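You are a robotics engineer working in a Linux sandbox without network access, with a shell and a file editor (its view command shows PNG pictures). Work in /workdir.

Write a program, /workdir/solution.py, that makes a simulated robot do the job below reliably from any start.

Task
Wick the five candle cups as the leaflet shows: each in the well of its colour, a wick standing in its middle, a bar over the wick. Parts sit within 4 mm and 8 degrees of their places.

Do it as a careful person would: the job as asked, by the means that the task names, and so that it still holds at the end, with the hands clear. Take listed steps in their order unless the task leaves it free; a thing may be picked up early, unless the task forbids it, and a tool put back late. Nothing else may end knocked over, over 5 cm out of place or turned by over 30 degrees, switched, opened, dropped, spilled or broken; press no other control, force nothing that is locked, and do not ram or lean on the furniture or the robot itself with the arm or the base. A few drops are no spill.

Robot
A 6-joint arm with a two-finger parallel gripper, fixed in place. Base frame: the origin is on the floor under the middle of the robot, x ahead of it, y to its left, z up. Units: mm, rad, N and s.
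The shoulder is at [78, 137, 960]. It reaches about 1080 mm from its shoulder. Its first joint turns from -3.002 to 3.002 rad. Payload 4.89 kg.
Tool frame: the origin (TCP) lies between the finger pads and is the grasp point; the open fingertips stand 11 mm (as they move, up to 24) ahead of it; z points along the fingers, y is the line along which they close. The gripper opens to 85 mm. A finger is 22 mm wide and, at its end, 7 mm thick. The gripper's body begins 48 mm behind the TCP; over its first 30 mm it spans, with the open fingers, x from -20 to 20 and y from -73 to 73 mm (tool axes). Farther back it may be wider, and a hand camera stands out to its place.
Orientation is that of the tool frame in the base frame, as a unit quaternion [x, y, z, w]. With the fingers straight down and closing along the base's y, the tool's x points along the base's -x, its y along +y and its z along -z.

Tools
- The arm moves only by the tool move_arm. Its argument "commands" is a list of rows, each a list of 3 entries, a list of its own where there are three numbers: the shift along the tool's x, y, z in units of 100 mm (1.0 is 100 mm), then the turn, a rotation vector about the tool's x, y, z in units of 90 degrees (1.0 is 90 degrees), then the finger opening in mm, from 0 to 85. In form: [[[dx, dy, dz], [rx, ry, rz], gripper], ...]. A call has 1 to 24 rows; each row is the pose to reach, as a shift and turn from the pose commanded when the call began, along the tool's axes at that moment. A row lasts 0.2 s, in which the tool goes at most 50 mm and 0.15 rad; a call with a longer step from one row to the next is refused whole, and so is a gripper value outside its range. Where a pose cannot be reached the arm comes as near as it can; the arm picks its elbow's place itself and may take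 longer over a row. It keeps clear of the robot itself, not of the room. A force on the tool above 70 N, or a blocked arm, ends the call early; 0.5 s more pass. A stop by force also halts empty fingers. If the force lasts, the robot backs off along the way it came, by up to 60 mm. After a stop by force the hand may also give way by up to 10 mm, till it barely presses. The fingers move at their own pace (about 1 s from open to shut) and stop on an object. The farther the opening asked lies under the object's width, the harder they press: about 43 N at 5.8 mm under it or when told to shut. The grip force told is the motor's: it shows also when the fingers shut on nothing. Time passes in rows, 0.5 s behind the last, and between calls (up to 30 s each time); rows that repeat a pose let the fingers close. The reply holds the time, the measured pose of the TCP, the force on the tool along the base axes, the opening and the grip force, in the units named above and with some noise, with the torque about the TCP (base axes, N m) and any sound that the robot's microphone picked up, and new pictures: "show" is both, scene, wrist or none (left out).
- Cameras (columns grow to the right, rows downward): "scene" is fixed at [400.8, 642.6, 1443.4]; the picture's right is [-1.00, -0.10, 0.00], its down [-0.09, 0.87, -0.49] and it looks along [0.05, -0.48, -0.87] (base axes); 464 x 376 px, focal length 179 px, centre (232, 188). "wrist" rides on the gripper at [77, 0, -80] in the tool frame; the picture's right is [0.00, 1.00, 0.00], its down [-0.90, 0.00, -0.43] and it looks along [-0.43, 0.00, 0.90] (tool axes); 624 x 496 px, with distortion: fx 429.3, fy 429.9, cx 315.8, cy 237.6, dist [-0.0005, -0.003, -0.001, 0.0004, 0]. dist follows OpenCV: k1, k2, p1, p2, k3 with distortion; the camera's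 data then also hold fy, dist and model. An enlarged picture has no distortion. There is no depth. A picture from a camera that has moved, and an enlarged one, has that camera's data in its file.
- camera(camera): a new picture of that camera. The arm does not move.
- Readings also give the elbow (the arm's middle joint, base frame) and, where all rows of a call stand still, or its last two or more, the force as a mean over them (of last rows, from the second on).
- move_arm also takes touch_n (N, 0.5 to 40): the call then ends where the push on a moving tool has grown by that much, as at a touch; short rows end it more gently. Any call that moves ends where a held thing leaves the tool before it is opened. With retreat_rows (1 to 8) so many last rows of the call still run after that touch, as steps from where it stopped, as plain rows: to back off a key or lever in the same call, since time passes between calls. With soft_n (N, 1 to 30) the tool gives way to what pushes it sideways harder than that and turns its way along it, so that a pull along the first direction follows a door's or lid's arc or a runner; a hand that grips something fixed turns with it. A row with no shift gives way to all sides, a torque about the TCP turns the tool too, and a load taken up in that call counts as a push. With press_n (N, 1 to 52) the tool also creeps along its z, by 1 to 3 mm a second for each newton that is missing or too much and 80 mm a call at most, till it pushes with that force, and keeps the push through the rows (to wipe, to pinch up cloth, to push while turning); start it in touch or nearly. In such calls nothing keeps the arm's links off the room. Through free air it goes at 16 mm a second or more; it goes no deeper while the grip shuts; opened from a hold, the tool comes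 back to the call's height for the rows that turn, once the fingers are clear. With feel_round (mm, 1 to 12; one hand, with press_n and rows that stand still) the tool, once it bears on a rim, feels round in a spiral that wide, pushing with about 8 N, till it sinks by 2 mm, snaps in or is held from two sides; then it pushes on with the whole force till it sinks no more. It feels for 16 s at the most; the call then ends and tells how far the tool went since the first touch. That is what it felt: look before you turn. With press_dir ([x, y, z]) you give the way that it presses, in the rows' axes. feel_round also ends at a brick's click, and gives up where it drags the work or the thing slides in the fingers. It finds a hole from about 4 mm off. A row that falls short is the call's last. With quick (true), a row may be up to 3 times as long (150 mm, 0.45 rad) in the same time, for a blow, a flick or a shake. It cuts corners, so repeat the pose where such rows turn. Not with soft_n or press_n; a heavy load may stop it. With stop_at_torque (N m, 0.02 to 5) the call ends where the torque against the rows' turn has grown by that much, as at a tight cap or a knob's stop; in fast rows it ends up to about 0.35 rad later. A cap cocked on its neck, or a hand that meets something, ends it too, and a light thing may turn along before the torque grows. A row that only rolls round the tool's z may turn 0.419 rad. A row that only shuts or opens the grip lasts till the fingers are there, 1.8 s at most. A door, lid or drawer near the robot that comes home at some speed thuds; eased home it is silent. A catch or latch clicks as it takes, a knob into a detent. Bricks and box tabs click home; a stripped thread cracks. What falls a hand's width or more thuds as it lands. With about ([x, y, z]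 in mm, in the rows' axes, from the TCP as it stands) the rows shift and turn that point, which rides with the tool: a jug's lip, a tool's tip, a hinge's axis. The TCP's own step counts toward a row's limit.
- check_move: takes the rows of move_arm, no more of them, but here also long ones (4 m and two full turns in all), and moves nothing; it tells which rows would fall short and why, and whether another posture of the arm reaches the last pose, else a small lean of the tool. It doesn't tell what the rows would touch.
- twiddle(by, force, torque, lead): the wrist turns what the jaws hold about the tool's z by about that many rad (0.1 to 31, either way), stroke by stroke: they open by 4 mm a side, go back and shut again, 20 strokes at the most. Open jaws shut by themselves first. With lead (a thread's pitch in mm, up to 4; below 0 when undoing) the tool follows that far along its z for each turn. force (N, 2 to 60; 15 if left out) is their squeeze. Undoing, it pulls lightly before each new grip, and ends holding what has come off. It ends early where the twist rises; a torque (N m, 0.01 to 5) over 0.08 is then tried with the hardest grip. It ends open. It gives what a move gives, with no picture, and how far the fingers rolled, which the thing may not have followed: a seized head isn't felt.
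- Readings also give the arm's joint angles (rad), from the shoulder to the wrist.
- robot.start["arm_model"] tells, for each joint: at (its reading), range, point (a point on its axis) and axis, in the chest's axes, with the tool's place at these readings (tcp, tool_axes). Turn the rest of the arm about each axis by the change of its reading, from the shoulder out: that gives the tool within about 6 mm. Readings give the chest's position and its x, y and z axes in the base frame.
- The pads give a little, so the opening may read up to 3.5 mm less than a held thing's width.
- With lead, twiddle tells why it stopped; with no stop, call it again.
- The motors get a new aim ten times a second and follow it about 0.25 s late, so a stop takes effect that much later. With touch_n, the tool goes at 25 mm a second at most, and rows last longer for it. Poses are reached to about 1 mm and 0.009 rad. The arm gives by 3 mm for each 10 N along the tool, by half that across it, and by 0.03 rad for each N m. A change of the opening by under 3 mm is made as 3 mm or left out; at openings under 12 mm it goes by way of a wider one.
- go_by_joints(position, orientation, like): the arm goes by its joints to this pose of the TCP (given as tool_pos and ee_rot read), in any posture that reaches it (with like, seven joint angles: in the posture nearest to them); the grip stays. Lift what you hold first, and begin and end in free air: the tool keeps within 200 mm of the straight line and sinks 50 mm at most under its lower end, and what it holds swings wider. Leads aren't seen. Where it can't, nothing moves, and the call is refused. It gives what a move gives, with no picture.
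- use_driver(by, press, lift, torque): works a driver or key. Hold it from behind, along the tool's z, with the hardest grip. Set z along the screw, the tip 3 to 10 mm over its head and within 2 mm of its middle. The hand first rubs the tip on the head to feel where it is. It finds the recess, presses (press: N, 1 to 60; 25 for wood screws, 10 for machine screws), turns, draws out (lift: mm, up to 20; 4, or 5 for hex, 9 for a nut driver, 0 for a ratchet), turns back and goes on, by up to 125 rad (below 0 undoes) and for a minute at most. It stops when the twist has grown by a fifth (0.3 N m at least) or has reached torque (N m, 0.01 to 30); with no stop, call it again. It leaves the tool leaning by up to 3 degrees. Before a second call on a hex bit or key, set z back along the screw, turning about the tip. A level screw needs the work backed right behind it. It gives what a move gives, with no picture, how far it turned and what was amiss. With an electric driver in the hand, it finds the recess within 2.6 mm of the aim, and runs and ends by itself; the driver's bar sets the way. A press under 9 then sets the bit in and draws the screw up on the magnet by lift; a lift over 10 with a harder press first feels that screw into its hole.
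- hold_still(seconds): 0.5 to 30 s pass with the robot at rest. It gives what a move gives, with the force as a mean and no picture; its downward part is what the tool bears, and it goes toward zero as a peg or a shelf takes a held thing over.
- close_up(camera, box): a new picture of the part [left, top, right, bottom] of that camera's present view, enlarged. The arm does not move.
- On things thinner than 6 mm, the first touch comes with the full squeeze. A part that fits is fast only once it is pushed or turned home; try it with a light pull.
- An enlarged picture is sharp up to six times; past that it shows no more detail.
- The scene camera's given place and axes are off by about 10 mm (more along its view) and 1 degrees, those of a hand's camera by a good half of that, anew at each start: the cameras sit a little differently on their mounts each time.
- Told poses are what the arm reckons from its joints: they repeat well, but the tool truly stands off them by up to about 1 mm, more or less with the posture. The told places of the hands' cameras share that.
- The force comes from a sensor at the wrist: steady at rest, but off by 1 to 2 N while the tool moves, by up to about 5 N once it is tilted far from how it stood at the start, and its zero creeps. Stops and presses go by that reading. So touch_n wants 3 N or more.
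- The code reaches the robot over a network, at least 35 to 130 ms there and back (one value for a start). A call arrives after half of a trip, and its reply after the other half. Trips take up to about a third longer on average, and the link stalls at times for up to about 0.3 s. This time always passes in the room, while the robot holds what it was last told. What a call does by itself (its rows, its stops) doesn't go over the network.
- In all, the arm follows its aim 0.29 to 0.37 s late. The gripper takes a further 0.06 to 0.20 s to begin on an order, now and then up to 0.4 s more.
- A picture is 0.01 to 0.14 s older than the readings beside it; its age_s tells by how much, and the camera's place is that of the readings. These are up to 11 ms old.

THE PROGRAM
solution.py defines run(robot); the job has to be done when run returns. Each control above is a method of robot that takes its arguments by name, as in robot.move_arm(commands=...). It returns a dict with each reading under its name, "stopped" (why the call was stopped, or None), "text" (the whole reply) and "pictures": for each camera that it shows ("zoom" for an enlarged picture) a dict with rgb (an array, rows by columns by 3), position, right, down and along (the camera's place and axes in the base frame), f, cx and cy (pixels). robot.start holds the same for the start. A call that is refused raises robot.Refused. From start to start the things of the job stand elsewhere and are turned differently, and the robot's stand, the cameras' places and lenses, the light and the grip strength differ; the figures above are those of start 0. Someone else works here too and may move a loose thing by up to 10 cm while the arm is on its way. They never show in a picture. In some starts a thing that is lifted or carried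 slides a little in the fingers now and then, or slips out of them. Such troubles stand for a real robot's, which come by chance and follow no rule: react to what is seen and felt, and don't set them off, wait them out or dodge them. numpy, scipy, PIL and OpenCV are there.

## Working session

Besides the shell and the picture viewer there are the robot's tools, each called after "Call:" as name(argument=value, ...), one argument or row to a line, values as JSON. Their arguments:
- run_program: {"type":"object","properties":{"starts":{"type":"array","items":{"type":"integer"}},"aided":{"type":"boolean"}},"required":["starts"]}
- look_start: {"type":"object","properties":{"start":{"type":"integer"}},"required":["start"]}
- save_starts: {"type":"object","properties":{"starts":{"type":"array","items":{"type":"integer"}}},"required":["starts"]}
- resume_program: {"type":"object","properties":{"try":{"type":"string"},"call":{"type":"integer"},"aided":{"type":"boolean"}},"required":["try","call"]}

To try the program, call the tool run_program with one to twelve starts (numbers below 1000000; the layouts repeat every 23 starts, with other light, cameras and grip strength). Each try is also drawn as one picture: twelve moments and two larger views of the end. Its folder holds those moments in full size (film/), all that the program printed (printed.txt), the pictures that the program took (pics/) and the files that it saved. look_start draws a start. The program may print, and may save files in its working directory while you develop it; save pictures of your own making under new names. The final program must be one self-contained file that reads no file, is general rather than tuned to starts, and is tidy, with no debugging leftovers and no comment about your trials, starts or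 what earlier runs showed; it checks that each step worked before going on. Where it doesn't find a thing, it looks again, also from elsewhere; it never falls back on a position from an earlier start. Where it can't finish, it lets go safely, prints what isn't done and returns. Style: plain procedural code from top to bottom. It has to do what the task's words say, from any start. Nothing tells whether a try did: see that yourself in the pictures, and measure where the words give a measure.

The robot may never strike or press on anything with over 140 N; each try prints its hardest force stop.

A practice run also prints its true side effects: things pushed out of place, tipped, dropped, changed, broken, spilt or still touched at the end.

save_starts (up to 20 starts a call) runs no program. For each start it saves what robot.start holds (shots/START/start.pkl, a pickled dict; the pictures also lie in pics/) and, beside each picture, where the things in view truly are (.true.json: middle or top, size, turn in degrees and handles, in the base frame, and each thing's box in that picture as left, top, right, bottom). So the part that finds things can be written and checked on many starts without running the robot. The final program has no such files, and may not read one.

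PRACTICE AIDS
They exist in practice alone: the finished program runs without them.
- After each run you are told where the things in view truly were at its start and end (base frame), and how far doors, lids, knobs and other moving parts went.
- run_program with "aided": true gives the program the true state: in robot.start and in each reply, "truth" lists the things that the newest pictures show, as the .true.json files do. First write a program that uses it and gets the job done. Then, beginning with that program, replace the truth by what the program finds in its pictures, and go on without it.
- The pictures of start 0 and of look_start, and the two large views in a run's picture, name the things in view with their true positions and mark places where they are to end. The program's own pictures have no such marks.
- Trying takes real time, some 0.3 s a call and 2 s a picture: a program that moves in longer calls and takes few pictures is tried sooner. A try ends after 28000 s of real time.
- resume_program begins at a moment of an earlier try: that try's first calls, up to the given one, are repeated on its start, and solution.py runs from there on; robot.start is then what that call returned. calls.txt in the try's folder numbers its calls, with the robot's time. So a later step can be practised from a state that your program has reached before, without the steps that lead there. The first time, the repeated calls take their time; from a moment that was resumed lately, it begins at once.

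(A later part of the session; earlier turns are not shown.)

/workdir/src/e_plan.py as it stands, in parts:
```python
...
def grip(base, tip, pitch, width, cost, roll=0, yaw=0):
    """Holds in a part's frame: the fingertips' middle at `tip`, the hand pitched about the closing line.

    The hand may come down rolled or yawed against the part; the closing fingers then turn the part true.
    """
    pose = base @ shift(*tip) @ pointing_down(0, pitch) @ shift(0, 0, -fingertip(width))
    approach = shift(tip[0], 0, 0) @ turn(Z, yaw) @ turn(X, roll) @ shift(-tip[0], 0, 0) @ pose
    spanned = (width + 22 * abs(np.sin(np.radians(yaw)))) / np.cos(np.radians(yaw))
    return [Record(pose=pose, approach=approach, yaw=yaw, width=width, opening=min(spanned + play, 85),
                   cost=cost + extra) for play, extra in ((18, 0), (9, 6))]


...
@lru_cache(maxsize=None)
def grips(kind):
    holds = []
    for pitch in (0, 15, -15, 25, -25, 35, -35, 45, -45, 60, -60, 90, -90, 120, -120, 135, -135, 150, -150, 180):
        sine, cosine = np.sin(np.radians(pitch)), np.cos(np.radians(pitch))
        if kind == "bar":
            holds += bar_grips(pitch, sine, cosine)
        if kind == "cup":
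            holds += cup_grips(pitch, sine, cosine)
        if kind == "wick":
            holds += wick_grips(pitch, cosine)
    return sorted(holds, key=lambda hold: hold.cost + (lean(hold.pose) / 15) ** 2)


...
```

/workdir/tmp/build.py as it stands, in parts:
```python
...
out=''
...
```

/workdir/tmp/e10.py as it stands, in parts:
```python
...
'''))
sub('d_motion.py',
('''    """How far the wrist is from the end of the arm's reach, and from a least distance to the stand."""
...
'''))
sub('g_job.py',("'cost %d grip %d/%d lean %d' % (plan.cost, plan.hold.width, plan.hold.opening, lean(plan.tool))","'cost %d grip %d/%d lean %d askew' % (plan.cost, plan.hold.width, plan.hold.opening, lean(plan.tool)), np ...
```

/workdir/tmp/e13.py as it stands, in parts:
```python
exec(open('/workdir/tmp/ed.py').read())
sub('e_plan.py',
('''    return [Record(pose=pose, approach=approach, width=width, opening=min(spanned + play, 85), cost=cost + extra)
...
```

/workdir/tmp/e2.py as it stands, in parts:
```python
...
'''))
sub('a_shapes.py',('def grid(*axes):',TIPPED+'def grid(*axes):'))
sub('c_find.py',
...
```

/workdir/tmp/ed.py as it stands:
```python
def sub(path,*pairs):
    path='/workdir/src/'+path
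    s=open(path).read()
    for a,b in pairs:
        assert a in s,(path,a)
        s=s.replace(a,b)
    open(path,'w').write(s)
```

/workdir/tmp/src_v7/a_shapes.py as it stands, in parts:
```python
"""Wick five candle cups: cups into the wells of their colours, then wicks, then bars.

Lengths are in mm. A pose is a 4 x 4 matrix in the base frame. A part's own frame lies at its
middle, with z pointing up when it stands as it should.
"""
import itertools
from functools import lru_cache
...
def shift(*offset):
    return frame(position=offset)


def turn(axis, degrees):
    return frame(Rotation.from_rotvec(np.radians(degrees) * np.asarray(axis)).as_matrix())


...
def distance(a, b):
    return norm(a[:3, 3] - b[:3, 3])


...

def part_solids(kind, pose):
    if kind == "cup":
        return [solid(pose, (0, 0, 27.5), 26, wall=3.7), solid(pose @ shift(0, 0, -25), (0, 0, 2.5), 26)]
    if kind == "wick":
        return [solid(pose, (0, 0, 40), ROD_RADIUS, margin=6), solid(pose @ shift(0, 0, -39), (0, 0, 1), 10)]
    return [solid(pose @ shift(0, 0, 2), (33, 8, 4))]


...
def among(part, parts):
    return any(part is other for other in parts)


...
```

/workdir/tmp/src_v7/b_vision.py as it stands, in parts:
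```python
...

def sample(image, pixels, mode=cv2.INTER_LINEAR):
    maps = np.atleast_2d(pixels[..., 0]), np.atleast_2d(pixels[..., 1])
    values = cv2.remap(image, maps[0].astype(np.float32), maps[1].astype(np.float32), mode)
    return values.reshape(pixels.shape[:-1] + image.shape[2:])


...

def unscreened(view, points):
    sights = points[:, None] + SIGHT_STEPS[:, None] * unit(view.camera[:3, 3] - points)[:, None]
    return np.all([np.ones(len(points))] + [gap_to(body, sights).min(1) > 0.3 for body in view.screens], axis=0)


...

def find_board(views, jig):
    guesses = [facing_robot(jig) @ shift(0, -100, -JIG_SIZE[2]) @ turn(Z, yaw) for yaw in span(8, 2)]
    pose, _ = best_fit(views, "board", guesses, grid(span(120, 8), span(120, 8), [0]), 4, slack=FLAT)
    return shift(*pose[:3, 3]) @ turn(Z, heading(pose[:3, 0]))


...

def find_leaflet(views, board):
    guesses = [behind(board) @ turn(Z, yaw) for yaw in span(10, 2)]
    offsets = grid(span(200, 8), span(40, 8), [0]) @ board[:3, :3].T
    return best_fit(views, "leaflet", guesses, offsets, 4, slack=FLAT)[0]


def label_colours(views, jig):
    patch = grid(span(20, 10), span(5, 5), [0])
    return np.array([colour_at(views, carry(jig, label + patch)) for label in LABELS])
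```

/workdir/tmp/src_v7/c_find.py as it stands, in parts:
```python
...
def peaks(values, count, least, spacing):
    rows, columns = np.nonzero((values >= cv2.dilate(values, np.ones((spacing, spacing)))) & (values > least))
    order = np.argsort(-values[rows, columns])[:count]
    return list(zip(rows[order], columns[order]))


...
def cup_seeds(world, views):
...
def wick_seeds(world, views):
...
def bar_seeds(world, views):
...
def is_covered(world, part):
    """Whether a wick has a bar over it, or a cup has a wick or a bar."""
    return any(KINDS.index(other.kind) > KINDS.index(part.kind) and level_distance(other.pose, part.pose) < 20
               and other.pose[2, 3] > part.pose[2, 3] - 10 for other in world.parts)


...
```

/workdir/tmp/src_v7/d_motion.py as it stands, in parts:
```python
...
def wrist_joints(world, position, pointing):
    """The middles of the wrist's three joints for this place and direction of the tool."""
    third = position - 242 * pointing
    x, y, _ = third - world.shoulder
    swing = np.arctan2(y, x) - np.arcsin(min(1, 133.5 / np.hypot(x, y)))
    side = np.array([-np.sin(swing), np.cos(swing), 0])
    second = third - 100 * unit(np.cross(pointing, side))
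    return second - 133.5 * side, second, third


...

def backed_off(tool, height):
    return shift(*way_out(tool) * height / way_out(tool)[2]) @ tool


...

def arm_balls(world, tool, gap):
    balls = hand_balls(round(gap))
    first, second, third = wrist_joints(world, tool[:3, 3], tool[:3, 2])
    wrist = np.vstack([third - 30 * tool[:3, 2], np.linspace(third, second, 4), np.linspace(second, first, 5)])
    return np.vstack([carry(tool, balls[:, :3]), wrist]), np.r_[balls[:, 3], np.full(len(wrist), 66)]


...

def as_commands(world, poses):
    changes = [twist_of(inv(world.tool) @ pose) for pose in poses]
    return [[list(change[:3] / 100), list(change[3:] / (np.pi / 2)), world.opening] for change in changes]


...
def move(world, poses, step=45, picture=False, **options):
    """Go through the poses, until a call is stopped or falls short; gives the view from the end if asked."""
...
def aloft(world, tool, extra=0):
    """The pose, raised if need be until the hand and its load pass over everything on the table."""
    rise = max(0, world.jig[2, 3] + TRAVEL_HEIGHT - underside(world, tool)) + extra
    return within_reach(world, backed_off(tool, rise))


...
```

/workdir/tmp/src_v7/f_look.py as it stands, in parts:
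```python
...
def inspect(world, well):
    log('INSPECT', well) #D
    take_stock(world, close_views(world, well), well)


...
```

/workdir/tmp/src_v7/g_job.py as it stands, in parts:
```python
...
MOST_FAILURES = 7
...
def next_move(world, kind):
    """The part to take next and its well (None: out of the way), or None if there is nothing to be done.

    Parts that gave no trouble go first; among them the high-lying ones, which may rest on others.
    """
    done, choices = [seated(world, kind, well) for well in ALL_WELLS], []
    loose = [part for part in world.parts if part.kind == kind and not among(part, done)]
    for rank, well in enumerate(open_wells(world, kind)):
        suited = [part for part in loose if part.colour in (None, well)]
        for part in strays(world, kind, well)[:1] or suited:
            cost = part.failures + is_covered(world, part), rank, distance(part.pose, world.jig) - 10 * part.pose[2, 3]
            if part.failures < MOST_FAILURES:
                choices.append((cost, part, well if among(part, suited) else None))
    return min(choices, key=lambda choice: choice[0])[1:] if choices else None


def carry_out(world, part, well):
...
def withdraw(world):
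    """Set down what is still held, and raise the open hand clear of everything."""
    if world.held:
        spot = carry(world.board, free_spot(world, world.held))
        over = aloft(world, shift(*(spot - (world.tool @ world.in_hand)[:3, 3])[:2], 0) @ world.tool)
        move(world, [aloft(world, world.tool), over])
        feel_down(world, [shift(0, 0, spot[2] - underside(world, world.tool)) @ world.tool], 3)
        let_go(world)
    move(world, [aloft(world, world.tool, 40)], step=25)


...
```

```bash
cd /workdir; cat src/c_find.py src/f_look.py
```

```text
# ---------------------------------------------------------------- finding the parts

MAP_STEP = 1.5
ACCEPT = {"cup": 0.45, "wick": 0.5, "bar": 0.5}
LEAST_PROOF = {"wick": 0.38, "bar": 0.45}


def ground_map(world):
    """A grid of points on the ground, over the board and the table around it."""
    x, y = np.meshgrid(span(570, MAP_STEP), np.arange(-390, 280, MAP_STEP))
    points = carry(world.board, np.dstack([x, y, 0 * x]))
    points[..., 2] = ground(world, points)
    return points


def open_ground(world, points):
    """Which points of a map are taken up neither by the surroundings nor by a known part."""
    bodies = surroundings(world) + [solid(part.pose, (0, 0, 45), 26) for part in world.parts if part.kind == "cup"]
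    return np.all([gap_to(body, points) > body.margin for body in bodies], axis=0)


def map_of(views, points, layer):
    """The mean of layer(view, pixels) over the views that show each point of a grid."""
    total, count = 0, 0
    for view in views:
        pixels = project(view, points)
        free = sample(view.free, pixels, cv2.INTER_NEAREST)[..., None]
        total, count = total + np.atleast_3d(layer(view, pixels)) * free, count + free
    return np.float32(total / np.maximum(count, 1.3))


def peaks(values, count, least, spacing):
    rows, columns = np.nonzero((values >= cv2.dilate(values, np.ones((spacing, spacing)))) & (values > least))
    order = np.argsort(-values[rows, columns])[:count]
    return list(zip(rows[order], columns[order]))


def stroke(degrees, length, along=0.0, across=0.0):
    """A filter that averages a map over a line at this heading and offset."""
    kernel = np.zeros((55, 55), np.float32)
    points = carry(turn(Z, degrees), grid(along + span(length / 2, 0.5), [across], [0]))
    columns, rows = np.int32(np.round(27 + points[:, :2] / MAP_STEP)).T
    np.add.at(kernel, (rows, columns), 1 / len(points))
    return kernel


def has_colour(rgb, label):
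    """Where a picture has a label's colour; yellow is judged strictly, to tell it from wood."""
    (hue, saturation), (tint, vivid) = hue_and_saturation(rgb), hue_and_saturation(label)
    leeway, share = (6, 0.8) if 30 < tint < 70 else (20, 0.6)
    return (hue_gap(hue, tint) < leeway) & (saturation > share * vivid)


def cup_colour(world, views, pose):
    """The number of the well whose label has the colour of the cup at this pose, or None."""
    votes = np.zeros(len(world.colours))
    for view in views:
        edges = outline("cup", carry(inv(pose), view.camera[:3, 3]))
        points = carry(pose, edges[np.hypot(edges[:, 0], edges[:, 1]) > 25, :3] * (0.93, 0.93, 0.97))
        seen = sample(view.rgb, project(view, points))[in_sight(view, points) & unscreened(view, points)]
        if len(seen):
            votes += [has_colour(seen, label).mean() / len(views) for label in world.colours]
    return int(np.argmax(votes)) if votes.max() > 0.2 else None


def is_lining(rgb):
    """Where a picture has the greyish beige of a cup's inside."""
    hue, saturation = hue_and_saturation(rgb)
    return (saturation < 0.12) | ((saturation < 0.42) & (hue_gap(hue, 42) < 25))


def mouth_up(views, pose):
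    """The cup's pose, turned over if its coloured base shows where its mouth should be."""
    vote = 0
    for view in views:
        eye = carry(inv(pose), view.camera[:3, 3])
        end = carry(pose, ring(np.sign(eye[2]) * 27.5 * Z, 9, 12)[:, :3])
        if abs(unit(eye)[2]) > 0.3 and (in_sight(view, end) & unscreened(view, end)).all():
            vote += unit(eye)[2] * (is_lining(sample(view.rgb, project(view, end))).mean() - 0.5)
    log('     mouth vote %.2f of %d' % (vote, len(views))) #D
    return pose if vote > -0.1 else pose @ turn(Y, 180)


def cup_seeds(world, views):
    seeds = [part.pose[:3, 3] for part in world.parts if part.kind == "cup"]
    known = len(seeds)
    for view, label in itertools.product(views, world.colours):
        mask = np.uint8(has_colour(view.rgb, label)) & view.free
        mask = cv2.morphologyEx(mask, cv2.MORPH_CLOSE, np.ones((5, 5), np.uint8))
        for contour in cv2.findContours(mask, cv2.RETR_EXTERNAL, cv2.CHAIN_APPROX_SIMPLE)[0]:
            centre, sides, _ = cv2.minAreaRect(contour)
            spot = on_level(view, [centre], world.board[2, 3] + 33)[0]
            scale = (spot - view.camera[:3, 3]) @ view.camera[:3, 2] / view.lens[0, 0]
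            local = carry(inv(world.board), spot)
            if (40 < min(sides) * scale and max(sides) * scale < 125 and abs(local[0]) < 570
                    and -390 < local[1] < 260 and all(norm(spot - seed) > 14 for seed in seeds)):
                seeds.append(spot)
    for seed in seeds[known:]:
        place = shift(seed[0], seed[1], ground(world, seed) + 27)
        guesses = ([place, shift(0, 0, -WELL_DEPTH) @ place]
                   + [shift(0, 0, -3) @ place @ turn(Z, yaw) @ turn(Y, 17) for yaw in range(0, 360, 45)]
                   + [place @ turn(Z, yaw) @ turn(Y, 90) for yaw in range(0, 180, 15)])
        yield guesses, grid(span(15, 3), span(15, 3), [-7, 0, 7])


def wick_seeds(world, views):
    def thin_and_light(view, pixels):
        light = view.rgb.min(axis=2)
        ridge = cv2.morphologyEx(light, cv2.MORPH_TOPHAT, np.ones((11, 11))) / (0.3 * np.float32(light) + 10)
        return sample(cv2.dilate(np.minimum(ridge, 1), np.ones((2, 2))), pixels)

    points = ground_map(world)
    free = open_ground(world, points)
    levels = [map_of(views, points + height * Z, thin_and_light)[..., 0] for height in (5, 15, 30, 45, 60, 75)]
    for spot in peaks((np.mean(levels[1:], axis=0) + np.min(levels[1:], axis=0)) * free, 12, 0.6, 9):
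        yield [shift(*(points[spot] + 40 * Z))], grid(span(4, 1), span(4, 1), [0])
    yaws = np.arange(0, 180, 4)
    lines = np.array([np.uint8(250 * cv2.filter2D(levels[0], -1, stroke(yaw, 70)) + 1) for yaw in yaws])
    standing_out = cv2.GaussianBlur((lines.max(0) - np.median(lines, axis=0)) / 250, (3, 3), 0.4)
    for spot in peaks(standing_out * free, 10, 0.3, 21):
        way = turn(Z, yaws[np.argmax(lines[:, spot[0], spot[1]])] + heading(world.board[:3, 0]))
        place = shift(*(points[spot] + 6 * Z)) @ way
        yield ([shift(0, 0, rise) @ place @ turn(Z, yaw) @ turn(Y, tilt) for yaw in (0, 180)
                for tilt, rise in ((96, 0), (89, 0), (80, 8), (70, 14), (106, 6), (116, 12))],
               grid(span(15, 1.5), span(3, 1), [-3, 0, 3]) @ way[:3, :3].T)
    for cup in [part for part in world.parts if part.kind == "cup"]:
        foot = cup.pose @ shift(0, 0, CUP_FLOOR - 27.5)
        yield ([foot @ shift(0, 0, 40)] + [foot @ turn(Z, yaw) @ turn(Y, tilt) @ shift(0, 0, 40 + tilt / 6)
                                           for yaw in range(0, 360, 30) for tilt in (8, 18, 28)],
               grid(span(10, 2), span(10, 2), [0]))


def bar_seeds(world, views):
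    def edges_and_greyness(view, pixels):
        flat = sample(np.float32(view.rgb), pixels)
        gx, gy = cv2.Sobel(flat, -1, 1, 0) / 8, cv2.Sobel(flat, -1, 0, 1) / 8
        xx, xy, yy = (gx * gx).sum(2), (gx * gy).sum(2), (gy * gy).sum(2)
        grey = flat.min(2) > 0.66 * flat.max(2)
        return np.dstack([(xx - yy) / (xx + yy + 30), 2 * xy / (xx + yy + 30), grey])

    points, yaws = ground_map(world), np.arange(0, 180, 7.5)
    marks = np.zeros((len(yaws),) + points.shape[:2], np.float32)
    for height in (11, 18):
        cosine, sine, grey = cv2.split(map_of(views, points + height * Z, edges_and_greyness))
        for k, yaw in enumerate(yaws):
            across = cosine * np.cos(np.radians(2 * yaw)) + sine * np.sin(np.radians(2 * yaw))
            sides = [cv2.filter2D(np.maximum(-across, 0), -1, stroke(yaw, 60, across=y)) for y in (7, -7)]
            ends = cv2.filter2D(np.maximum(across, 0), -1,
                                stroke(yaw + 90, 10, across=32.5) + stroke(yaw + 90, 10, across=-32.5))
            inside = cv2.filter2D(grey, -1, stroke(yaw, 60))
            marks[k] = np.maximum(marks[k], (np.minimum(*sides) + 0.3 * ends) * inside ** 2)
    for spot in peaks(marks.max(0) * open_ground(world, points), 22, 0.25, 11):
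        way = turn(Z, yaws[np.argmax(marks[:, spot[0], spot[1]])] + heading(world.board[:3, 0]))
        place = shift(*(points[spot] + 8 * Z)) @ way
        yield ([place @ turn(X, roll) for roll in range(0, 360, 30)]
               + [place @ turn(Y, pitch) @ turn(X, roll) for pitch in (11, -11) for roll in (0, 28, -28, 90, -90, 180)],
               grid(span(6, 2), span(6, 2), span(7.5, 2.5)) @ way[:3, :3].T)
    for cup in [part for part in world.parts if part.kind == "cup"]:
        yield ([cup.pose @ shift(0, 0, height) @ turn(Z, yaw) @ turn(X, roll) for yaw in range(0, 180, 10)
                for roll, height in ((0, 30), (0, 33), (90, 35.5), (-90, 35.5), (180, 33.5))],
               grid(span(21, 3), span(21, 3), [0]))


def body_points(kind, pose):
    """Points that lie well inside a part's material."""
    if kind == "cup":
        return carry(pose, np.vstack([ring(height * Z, 24, 12)[:, :3] for height in (-12, 0, 12)]))
    return carry(pose, grid([0], [0], span(36, 4)) if kind == "wick" else grid(span(30, 5), [-4, 4], [3]))


def in_a_cup(world, kind, pose):
    return kind == "wick" and any(part.kind == "cup" and distance(part.pose, pose) < 33 for part in world.parts)


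def is_covered(world, part):
    """Whether a wick has a bar over it, or a cup has a wick or a bar."""
    return any(KINDS.index(other.kind) > KINDS.index(part.kind) and level_distance(other.pose, part.pose) < 20
               and other.pose[2, 3] > part.pose[2, 3] - 10 for other in world.parts)


def is_possible(world, kind, pose):
    """Whether a part could be at this pose: on something, but not inside anything."""
    points = body_points(kind, pose)
    gaps = np.min([gap_to(body, points) for body in obstacles(world)], axis=0)
    heights = points[:, 2] - ground(world, points)
    if in_a_cup(world, kind, pose):
        return True
    sunk = np.mean((gaps < -0.5) | (heights < -0.5))
    return sunk < 0.15 and min(gaps.min(), heights.min()) < (22 if kind == "cup" else 13)


def end_for_end(world, views, pose):
    """The best pose of a lying wick along its own line, with the tab at either end but not sunk into the ground."""
    def merit(wick):
        tab = carry(wick, -39.5 * Z)
        sunk = ground(world, tab + grid(span(4, 4), span(4, 4), [0])).min() - (tab[2] - 10)
        return np.mean([sum(proof(world, view, "wick", wick)) for view in views]) - 0.06 * max(0, sunk - 2)

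    ways = pose, about_axis(pose[:3, 3], -pose[:3, 2])
    return max((fit(views, "wick", way @ shift(0, 0, along), (3, 3, 2, 2), slack=(3, 3, 3, 0.1, 0.1, 0.1))
                for way in ways for along in span(15, 3)), key=merit)


def settled(world, views, kind, pose, mark, least):
    """A fitted pose and its score, made exact if the part is in a seat, stands flat or lies square."""
    if kind == "wick" and abs(pose[2, 2]) < 0.6 and len(views) > 1 and mark > 0.4:
        pose = end_for_end(world, views, pose)
        return pose, score(views, kind, pose, least)
    place = min((seat(world, kind, well) for well in ALL_WELLS), key=lambda place: distance(place, pose))
    if distance(place, pose) < 10 and (kind != "cup" or pose[2, 2] > 0):
        tied = best_fit(views, kind, [place], grid(span(2, 1), span(2, 1), [0]), 1.5, least=least, slack=TIED)
        return tied if tied[1] > mark - 0.1 else (pose, mark)
    if kind == "bar":
        roll = (np.degrees(np.arctan2(pose[2, 1], pose[2, 2])) + 45) % 90 - 45
        square, square_mark = best_fit(views, kind, [pose @ turn(X, -roll)], grid(span(3, 1), span(3, 1), [0]), 1.2,
                                       least=least, slack=(2, 2, 0.2, 0.003, 0.003, 0.003))
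        return square if abs(roll) < 17 and square_mark > mark - 0.13 else pose, mark
    height = ground(world, pose[:3, 3]) + HALF_HEIGHT[kind]
    if abs(pose[2, 3] - height) < 2.5 and angle(pose[:3, 2], Z) < 2.5:
        pose = shift(*pose[:2, 3], height) @ turn(Z, heading(pose[:3, 0]))
    return pose, mark


def proof(world, view, kind, pose):
    """The shares of a part's ends and of its middle that lie on edges which the jig doesn't account for."""
    found = match(view, kind, pose, 3)
    if not found:
        return 0.0, 0.0
    _, pixels, normals, _ = drawn(view, "jig", world.jig)
    apart = (found.pixels + found.offset[:, None] * found.normals)[:, None] - pixels
    taken = (abs((apart * normals).sum(2)) < 2) & (norm(apart, axis=2) < 8) & (abs(found.normals @ normals.T) > 0.9)
    support, whole = found.support * ~taken.any(1), outline(kind, carry(inv(pose), view.camera[:3, 3]))[:, :3]
    ends, all_ends = [(abs(points[:, 0]) > 27.5) | (points[:, 2] < -36)
                      for points in (carry(inv(pose), found.points), whole)]
    return support[ends].sum() / max(all_ends.sum(), 1), support[~ends].sum() / max((~all_ends).sum(), 12)


def crosswise_proof(view, bar):
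    """The share of a bar's edges across its ends that the picture shows; a long streak has none."""
    found = match(view, "bar", bar, 3)
    if not found:
        return 0.0
    first, last = project(view, carry(bar, [-20 * X, 20 * X]))
    across = (abs(found.normals @ unit(last - first)) > 0.7) & (abs(carry(inv(bar), found.points)[:, 0]) > 20)
    return found.support[across].sum() / max(across.sum(), 12)


def is_convincing(world, views, kind, pose):
    """Whether a wick or a bar is as pale as they are, and two of the views show most of it.

    Of a wick in a cup only the rod counts.
    """
    if kind == "bar" and np.sort([crosswise_proof(view, pose) for view in views])[-2:].mean() < 0.28:
        return False
    colour = colour_at(views, body_points(kind, pose))
    ends, middles = np.array([proof(world, view, kind, pose) for view in views]).T
    proofs, least = (middles, 0.48) if in_a_cup(world, kind, pose) else (np.sqrt(ends * middles), LEAST_PROOF[kind])
    return colour.min() > 0.6 * colour.max() and np.sort(proofs)[-2:].mean() > least


def views_of(views, point, count=5):
    """The nearest views that show a point."""
    showing = [view for view in views if in_sight(view, point[None])[0]]
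    return sorted(showing, key=lambda view: norm(view.camera[:3, 3] - point))[:count]


def forget(world, *parts):
    world.parts = [other for other in world.parts if not among(other, parts)]


def add_parts(world, views, kind):
    """Add the parts of this kind that two of the views show and that aren't known yet."""
    found, bodies = [], obstacles(world)
    for guesses, offsets in {"cup": cup_seeds, "wick": wick_seeds, "bar": bar_seeds}[kind](world, views):
        near = screened(views_of(views, guesses[0][:3, 3]), bodies, guesses[0][:3, 3])
        if len(near) < 2:
            continue
        pose, mark = best_fit(near, kind, guesses, offsets, 2 if kind == "cup" else 1.2, tries=8, least=2)
        colour = cup_colour(world, near, pose) if kind == "cup" else None
        if colour is not None:
            pose = fit(near, kind, mouth_up(near, pose))
            mark = score(near, kind, pose, least=2)
        pose, mark = settled(world, near, kind, pose, mark, least=2)
        if mark > ACCEPT[kind] and (colour is not None if kind == "cup" else is_convincing(world, near, kind, pose)):
            found.append(Record(kind=kind, pose=pose, mark=mark, colour=colour, failures=0, failed_tools=[]))
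    for part in sorted(found, key=lambda part: -part.mark):
        same = [other for other in world.parts if other.kind == kind]
        twins = [other for other in same if kind == "cup" and other.colour == part.colour]
        if (all(distance(part.pose, other.pose) > 13 for other in same) and is_possible(world, kind, part.pose)
                and not any(part.mark < 0.68 or among(twin, found) for twin in twins)):
            forget(world, *twins)
            world.parts.append(part)

# ---------------------------------------------------------------- looking around

# Places on the board to look at (x, y), each with the hand's yaw and pitch.
SURVEY = [(-290, -20, 150, 0), (-330, -90, 125, 0), (-330, -70, 80, 10), (-250, -80, 100, 20),
          (-130, -150, 125, 10), (-30, -100, 75, 20), (90, -240, 50, 10), (180, -200, 110, 10),
          (270, -150, 60, 10), (300, 40, 35, 0), (350, 100, 60, 0), (330, 80, 90, 0), (300, -10, 125, 0)]
WIDER_SURVEY = [(420, 100, 60, 0), (450, -40, 100, 0), (430, -150, 40, 0), (300, -280, 70, 10), (150, -280, 30, 10),
                (0, -280, 100, 10), (-150, -260, 60, 10), (-320, -220, 130, 10), (-400, -60, 120, 0),
                (-360, 100, 100, 0), (-280, 90, 135, 0), (-100, 20, 60, 0), (120, 0, 110, 0), (260, 120, 70, 0)]
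JIG_VIEWS = [(-70, 100, 130, 0), (70, 100, 125, 0), (70, 100, 50, 0), (-70, 100, 55, 0)]
NEAREST_LOOK = 350


def hide_held(world, view):
    """Mark the pixels that the held part covers."""
    if world.held and world.held.kind != "wick":
        pixels = project(view, carry(view.tool @ world.in_hand, EDGES[world.held.kind][:, :3]))
        cover = cv2.fillConvexPoly(np.zeros_like(view.free), cv2.convexHull(np.int32(pixels)), 1)
        view.free = view.free & (1 - cv2.dilate(cover, np.ones((7, 7), np.uint8)))


def look(world, places, away=350, height=10):
    """Views of places on the board, past what is held; the hand leans as it must to get there."""
    views, sight = [], CAMERA_PLACE + CAMERA_AXES @ (0.35 * away if world.held else 0, 0, away)
    if not world.held:
        world.opening = 85
    for x, y, yaw, pitch in places:
        target = shift(*carry(world.board, (x, y, height)))
        for leaning in sorted(range(pitch - 50, 41, 10), key=lambda leaning: abs(leaning - pitch)):
            tool = target @ pointing_down(yaw, leaning) @ shift(*-sight)
            if (reach_left(world, tool) > 20 and norm((tool[:3, 3] - world.shoulder)[:2]) > NEAREST_LOOK
                    and abs(roll_of(world, tool)) < ROLL_LIMIT
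                    and crowding(world, surroundings(world), tool, 85) < np.inf):
                try:
                    views.append(travel(world, aloft(world, tool)))
                    hide_held(world, views[-1])
                except Trouble as trouble:
                    print(f"Leaving out a view: {trouble}")
                    back_off(world)
                break
    return views


def refit(world, views, part, pose, least=1):
    """A part's pose in these views, close to the one expected, and its score."""
    kind, views = part.kind, screened(views, obstacles(world, part), pose[:3, 3])
    if kind == "cup":
        pose = mouth_up(views, pose)
    guesses = [pose] + [pose @ turn(X, roll) for roll in (10, -10) if kind == "bar"]
    offsets = grid(span(4, 1), span(4, 1), [0] if len(views) == 1 else [-2, 0, 2])
    slack = (3, 3, 0.2 if len(views) == 1 else 3, 0.1, 0.1, 0.1)
    return settled(world, views, kind, *best_fit(views, kind, guesses, offsets, 1.5, least=least, slack=slack), least)


def refit_in_cup(world, views, cup, *ignored):
    """The pose and the score of a wick in a cup at this pose: upright, unless a leaning one fits better."""
    upright = shift(*cup[:3, 3] + (CUP_FLOOR + 12.5) * Z)
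    views, offsets = screened(views, obstacles(world, *ignored), upright[:3, 3]), grid(span(2, 1), span(2, 1), [0])
    standing = best_fit(views, "wick", [upright], offsets, 1.5, slack=TIED)
    guesses = [shift(0, 0, tilt / 6) @ tipped(upright, tilt, yaw)
               for tilt in (3, 6, 9) for yaw in range(0, 360, 30)]
    leaning = best_fit(views, "wick", guesses, offsets, 1.5, tries=6, slack=(2, 2, 0.1, 0.05, 0.05, 0.05))
    log('     in cup: standing %.2f leaning %.2f tilt %.0f' % (standing[1], leaning[1], angle(leaning[0][:3, 2], Z))) #D
    return leaning if leaning[1] > standing[1] + 0.1 else standing


def update_jig(world, views):
    """Follow the jig, with what it bears, if it has been moved."""
    views = screened(views_of(views, world.jig[:3, 3]), obstacles(world)[1:], world.jig[:3, 3], 200)
    if len(views) < 2 or score(views, "jig", world.jig, least=2) > 0.4:
        return
    guesses = [world.jig @ turn(Z, yaw) for yaw in span(20, 2)]
    pose, mark = best_fit(views, "jig", guesses, grid(span(110, 5), span(110, 5), [0]), 3, least=2, slack=FLAT)
    log('JIG', pose[:3, 3], mark) #D
    if mark > 0.45:
        for part in world.parts:
            if ground(world, part.pose[:3, 3]) == world.jig[2, 3]:
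                part.pose = pose @ inv(world.jig) @ part.pose
        world.jig = pose


def judge(world, views, part):
    """A known part's pose and score in these views; None if they don't show enough of its place.

    A wick under a bar doesn't show well in any.
    """
    near = views_of(views, part.pose[:3, 3])
    showing = [view for view in screened(near, obstacles(world, part), part.pose[:3, 3])
               if agreement(view, part.kind, part.pose) is not None]
    if len(showing) < 2 or (part.kind == "wick" and is_covered(world, part)):
        return None
    return refit(world, near, part, part.pose, least=2)


def take_stock(world, views, well=None):
    """Bring the list of parts up to date; those in their seats only at a well that the views were taken of."""
    if len(views) < 2:
        return
    update_jig(world, views)
    for kind in KINDS:
        elsewhere = [seated(world, kind, other) for other in ALL_WELLS if other != well]
        for part in [part for part in world.parts if part.kind == kind and not among(part, elsewhere)]:
            seen = judge(world, views, part)
            if seen:
                log('stock', kind, part.pose[:3, 3], '->', seen[0][:3, 3], 'tilt %.1f mark %.2f' % (angle(seen[0][:3, 2], Z), seen[1])) #D
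                part.pose, part.mark = seen
                if part.mark < ACCEPT[kind]:
                    forget(world, part)
        if sum(part.kind == kind and part.failures < 3 for part in world.parts + [world.held] if part) < len(WELLS):
            add_parts(world, views, kind)
    dbg_stock(world, views) #D


def sides_of(world, point, *sides):
    """Places for views of a point; each side is a yaw, counted from the way the arm reaches, and a pitch."""
    x, y, _ = carry(inv(world.board), point)
    return [(x, y, heading(point - world.shoulder) + yaw, pitch) for yaw, pitch in sides]


def look_for_mouth(world, cup):
    """Look along a lying cup from both ends, to tell its mouth from its base."""
    x, y, _ = carry(inv(world.board), cup.pose[:3, 3])
    views = look(world, [(x, y, heading(way * cup.pose[:3, 2]), -15) for way in (1, -1)], away=280, height=25)
    cup.pose = refit(world, views, cup, cup.pose)[0] if views else cup.pose


def close_views(world, well):
    """Views of a well from close by, which show the floor of its cup."""
    places = sides_of(world, seat(world, "cup", well)[:3, 3], (-60, 10), (0, 10), (60, 10))
    return look(world, places, away=230, height=55)


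def inspect(world, well):
    log('INSPECT', well) #D
    take_stock(world, close_views(world, well), well)


def in_doubt(world, views, well):
    """Whether these views speak against a part that is thought to sit rightly at a well."""
    for part in filter(None, [seated(world, kind, well) for kind in KINDS]):
        seen = judge(world, views, part)
        log('  well', well, part.kind, seen and (seen[0][:3, 3] - seat(world, part.kind, well)[:3, 3], 'tilt %.1f mark %.2f' % (angle(seen[0][:3, 2], Z), seen[1]))) #D
        if seen and (seen[1] < 0.55 or not sits_rightly(part.kind, seen[0], seat(world, part.kind, well))):
            return True
    return False


def look_around(world, point):
    """Take stock of what lies around a point, and of the wells near it."""
    views = look(world, sides_of(world, point, (-40, 0), (0, 10), (40, 0)))
    take_stock(world, views)
    for well in ALL_WELLS:
        apart = level_distance(shift(*point), seat(world, "cup", well))
        if apart < 40 or (apart < 120 and in_doubt(world, views, well)):
            inspect(world, well)


def look_at_jig(world):
    """Check that all that has been seated is still in its place."""
    views = look(world, JIG_VIEWS, away=290, height=70)
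    take_stock(world, views)
    for well in ALL_WELLS:
        if in_doubt(world, views, well):
            inspect(world, well)


def find_workplace(world):
    """Find the jig, the board, the leaflet and the parts, and how the camera sits on the hand."""
    for x, y in ((170, 480), (400, 420), (-60, 480), (170, 600), (170, 330)):
        tool = shift(*world.shoulder + (x, y, 150)) @ pointing_down(90, 5)
        first = move_freely(world, swing(world, world.tool, tool), picture=True)
        jig = spot_jig(first)
        if jig is None:
            continue
        world.jig, world.board = jig, facing_robot(jig) @ shift(0, -100, -JIG_SIZE[2])
        world.leaflet = behind(world.board)
        views = [first] + look(world, [(0, 60, 30, 0), (0, 60, 150, 0)])
        world.mount, world.jig = calibrate(views, jig)
        if score(views, "jig", world.jig) < 0.5:
            world.mount = np.eye(4)
            continue
        world.board = find_board(views, world.jig)
        world.leaflet = find_leaflet(views, world.board)
        views += look(world, SURVEY)
        world.mount, world.jig = calibrate(views, world.jig)
        world.board = find_board(views, world.jig)
        world.colours = label_colours(views, world.jig)
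        log('jig', world.jig[:3, 3], heading(world.jig[:3, 0]), 'board', world.board[:3, 3], heading(world.board[:3, 0]), 'mount', world.mount[:3, 3], 'leaflet', (inv(world.board) @ world.leaflet)[:3, 3]) #D
        take_stock(world, views)
        return
    raise Trouble("the jig isn't found")
```

```bash
cd /workdir; cat tmp/build.py; python tmp/build.py final; awk 'length>118 {print FILENAME":"FNR": "length": "$0}' solution.py; python - <<'E'
import ast,re
src=open('/workdir/solution.py').read()
t=ast.parse(src)
names=[n.name for n in t.body if isinstance(n,(ast.FunctionDef,ast.ClassDef))]+[x.id for n in t.body if isinstance(n,ast.Assign) for tt in n.targets for x in ast.walk(tt) if isinstance(x,ast.Name)]
for n in names:
    if len(re.findall(r'\b'+n+r'\b',src))<2: print('unused',n)
# unused locals / args
for f in ast.walk(t):
    if isinstance(f,ast.FunctionDef):
        stores={x.id for x in ast.walk(f) if isinstance(x,ast.Name) and isinstance(x.ctx,ast.Store)}|{a.arg for a in f.args.args}
        loads={x.id for x in ast.walk(f) if isinstance(x,ast.Name) and isinstance(x.ctx,ast.Load)}
        u=stores-loads-{'_'}
        if u: print(f.name,u)
        sh=stores&set(names)
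        if sh: print('shadow',f.name,sh)
print(len([n for n in t.body if isinstance(n,ast.FunctionDef)]),'functions;', 'without doc:',[n.name for n in t.body if isinstance(n,ast.FunctionDef) and not ast.get_docstring(n)])
E
```

```text
import glob,sys
final=sys.argv[1:]==['final']
out=''
for f in sorted(glob.glob('/workdir/src/*.py')):
    if final and 'z_debug' in f: continue
    s=open(f).read()
    if final: s=''.join(l for l in s.splitlines(True) if not l.rstrip().endswith('#D'))
    out+=('\n' if out else '')+s
if sys.argv[1:2]==['resume']:
    import pickle; w=pickle.load(open(sorted(glob.glob(sys.argv[2]+'/s0*.pkl'))[0],'rb')); out=out.replace('RESUME = None','RESUME = %s'%[float(x) for x in w['shoulder']])
open('/workdir/solution.py','w').write(out)
compile(out,'solution.py','exec'); print(len(out.splitlines()),'lines')
1836 lines
solution.py:745: 120:                + [place @ turn(Y, pitch) @ turn(X, roll) for pitch in (11, -11) for roll in (0, 28, -28, 90, -90, 180)],
solution.py:1748: 119:             cost = part.failures + is_covered(world, part), rank, distance(part.pose, world.jig) - 10 * part.pose[2, 3]
unused run
shadow wrist_joints {'swing'}
shadow grip {'approach'}
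shadow bar_grips {'holds'}
shadow cup_grips {'holds'}
shadow wick_grips {'holds'}
shadow grips {'holds'}
shadow plan_pick {'holds'}
168 functions; without doc: ['frame', 'shift', 'turn', 'twist', 'twist_of', 'carry', 'unit', 'angle', 'heading', 'distance', 'level_distance', 'grid', 'span', 'line', 'rectangle', 'bar_edges', 'leaflet_edges', 'part_solids', 'among', 'close_to', 'project', 'sample', 'in_sight', 'hue_and_saturation', 'hue_gap', 'unscreened', 'evidence', 'find_board', 'find_leaflet', 'label_colours', 'peaks', 'cup_seeds', 'wick_seeds', 'bar_seeds', 'in_a_cup', 'forget', 'pointing_down', 'lean', 'backed_off', 'arm_balls', 'as_commands', 'is_at', 'set_opening', 'let_go', 'grips', 'sits_rightly', 'inspect', 'undone', 'run']
```

```bash
cd /workdir; sed -i 's/\bholds(world/is_holding(world/g' src/*.py; python - <<'E'
exec(open('/workdir/tmp/ed.py').read())
sub('a_shapes.py',('''"""Wick five candle cups: cups into the wells of their colours, then wicks, then bars.

Lengths''','''"""Wick five candle cups: cups into the wells of their colours, then wicks, then bars.

Everything is found by fitting its outline to pictures of the hand's camera. Each part is looked at
before it is taken, in the hand, and in its seat; what isn't right is looked for again and redone.

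Lengths'''),
('''def part_solids(kind, pose):
''','''def part_solids(kind, pose):
    """The solids that make up a part at this pose."""
'''))
sub('b_vision.py',('''def unscreened(view, points):
''','''def unscreened(view, points):
    """Which of these points none of the view's solids hides."""
'''),('''def find_board(views, jig):
''','''def find_board(views, jig):
    """The pose of the board that the jig stands on."""
'''),('''def find_leaflet(views, board):
''','''def find_leaflet(views, board):
    """The pose of the leaflet that stands behind the board."""
'''),('''def label_colours(views, jig):
''','''def label_colours(views, jig):
    """The colour of each well's label."""
'''),('''def sample(image, pixels, mode=cv2.INTER_LINEAR):
''','''def sample(image, pixels, mode=cv2.INTER_LINEAR):
    """An image's values at these pixels."""
'''))
sub('c_find.py',('''def cup_seeds(world, views):
''','''def cup_seeds(world, views):
    """Guessed poses of cups, and shifts to try on them, at patches that have a label's colour."""
'''),('''def wick_seeds(world, views):
''','''def wick_seeds(world, views):
    """Guessed poses of wicks, and shifts to try on them: at thin light lines, upright or lying, and in cups."""
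'''),('''def bar_seeds(world, views):
''','''def bar_seeds(world, views):
    """Guessed poses of bars, and shifts to try on them: at grey strips of a bar's size, and on cups."""
'''),('''def peaks(values, count, least, spacing):
''','''def peaks(values, count, least, spacing):
    """The cells of a map's highest local maxima."""
'''),('''               + [place @ turn(Y, pitch) @ turn(X, roll) for pitch in (11, -11) for roll in (0, 28, -28, 90, -90, 180)],
''','''               + [place @ turn(Y, pitch) @ turn(X, roll)
                  for pitch in (11, -11) for roll in (0, 28, -28, 90, -90, 180)],
'''))
sub('d_motion.py',('''    swing = np.arctan2(y, x) - np.arcsin(min(1, 133.5 / np.hypot(x, y)))
    side = np.array([-np.sin(swing), np.cos(swing), 0])
''','''    bearing = np.arctan2(y, x) - np.arcsin(min(1, 133.5 / np.hypot(x, y)))
    side = np.array([-np.sin(bearing), np.cos(bearing), 0])
'''),('''def arm_balls(world, tool, gap):
''','''def arm_balls(world, tool, gap):
    """The places and radii of balls that make up the hand and the wrist at this pose."""
'''),('''def backed_off(tool, height):
''','''def backed_off(tool, height):
    """The pose, raised by this height along the hand's way out."""
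'''),('''def as_commands(world, poses):
''','''def as_commands(world, poses):
    """The rows of a call that go through these poses."""
'''))
sub('e_plan.py',('''    approach = shift(tip[0], 0, 0) @ turn(Z, yaw)''','''    askew = shift(tip[0], 0, 0) @ turn(Z, yaw)'''),('approach=approach,','approach=askew,'),
('''def grips(kind):
''','''def grips(kind):
    """All holds for a kind of part, the plainest first."""
'''))
sub('f_look.py',('''def inspect(world, well):
''','''def inspect(world, well):
    """Take stock of a well from close by."""
'''))
sub('g_job.py',('''            cost = part.failures + is_covered(world, part), rank, distance(part.pose, world.jig) - 10 * part.pose[2, 3]
            if part.failures < MOST_FAILURES:
                choices.append((cost, part, well if among(part, suited) else None))
''','''            if part.failures < MOST_FAILURES:
                remoteness = distance(part.pose, world.jig) - 10 * part.pose[2, 3]
                cost = part.failures + is_covered(world, part), rank, remoteness
                choices.append((cost, part, well if among(part, suited) else None))
'''),('move(world, [aloft(world, world.tool, 40)], step=25)','move(world, [aloft(world, world.tool, 100)], step=25)'))
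E
grep -n "is_holding" src/*.py | cut -c1-160; python tmp/build.py final; awk 'length>118 {print FILENAME":"FNR": "length": "$0}' solution.py; python tmp/build.py
```

```text
src/d_motion.py:190:def is_holding(world, width):
src/d_motion.py:223:    if world.held and (not is_holding(world, world.hold.width) or "left the tool" in (world.reply["stopped"] or "")):
src/g_job.py:56:    if not is_holding(world, plan.hold.width):
src/g_job.py:186:        if not is_holding(world, world.hold.width):
1856 lines
1953 lines
```

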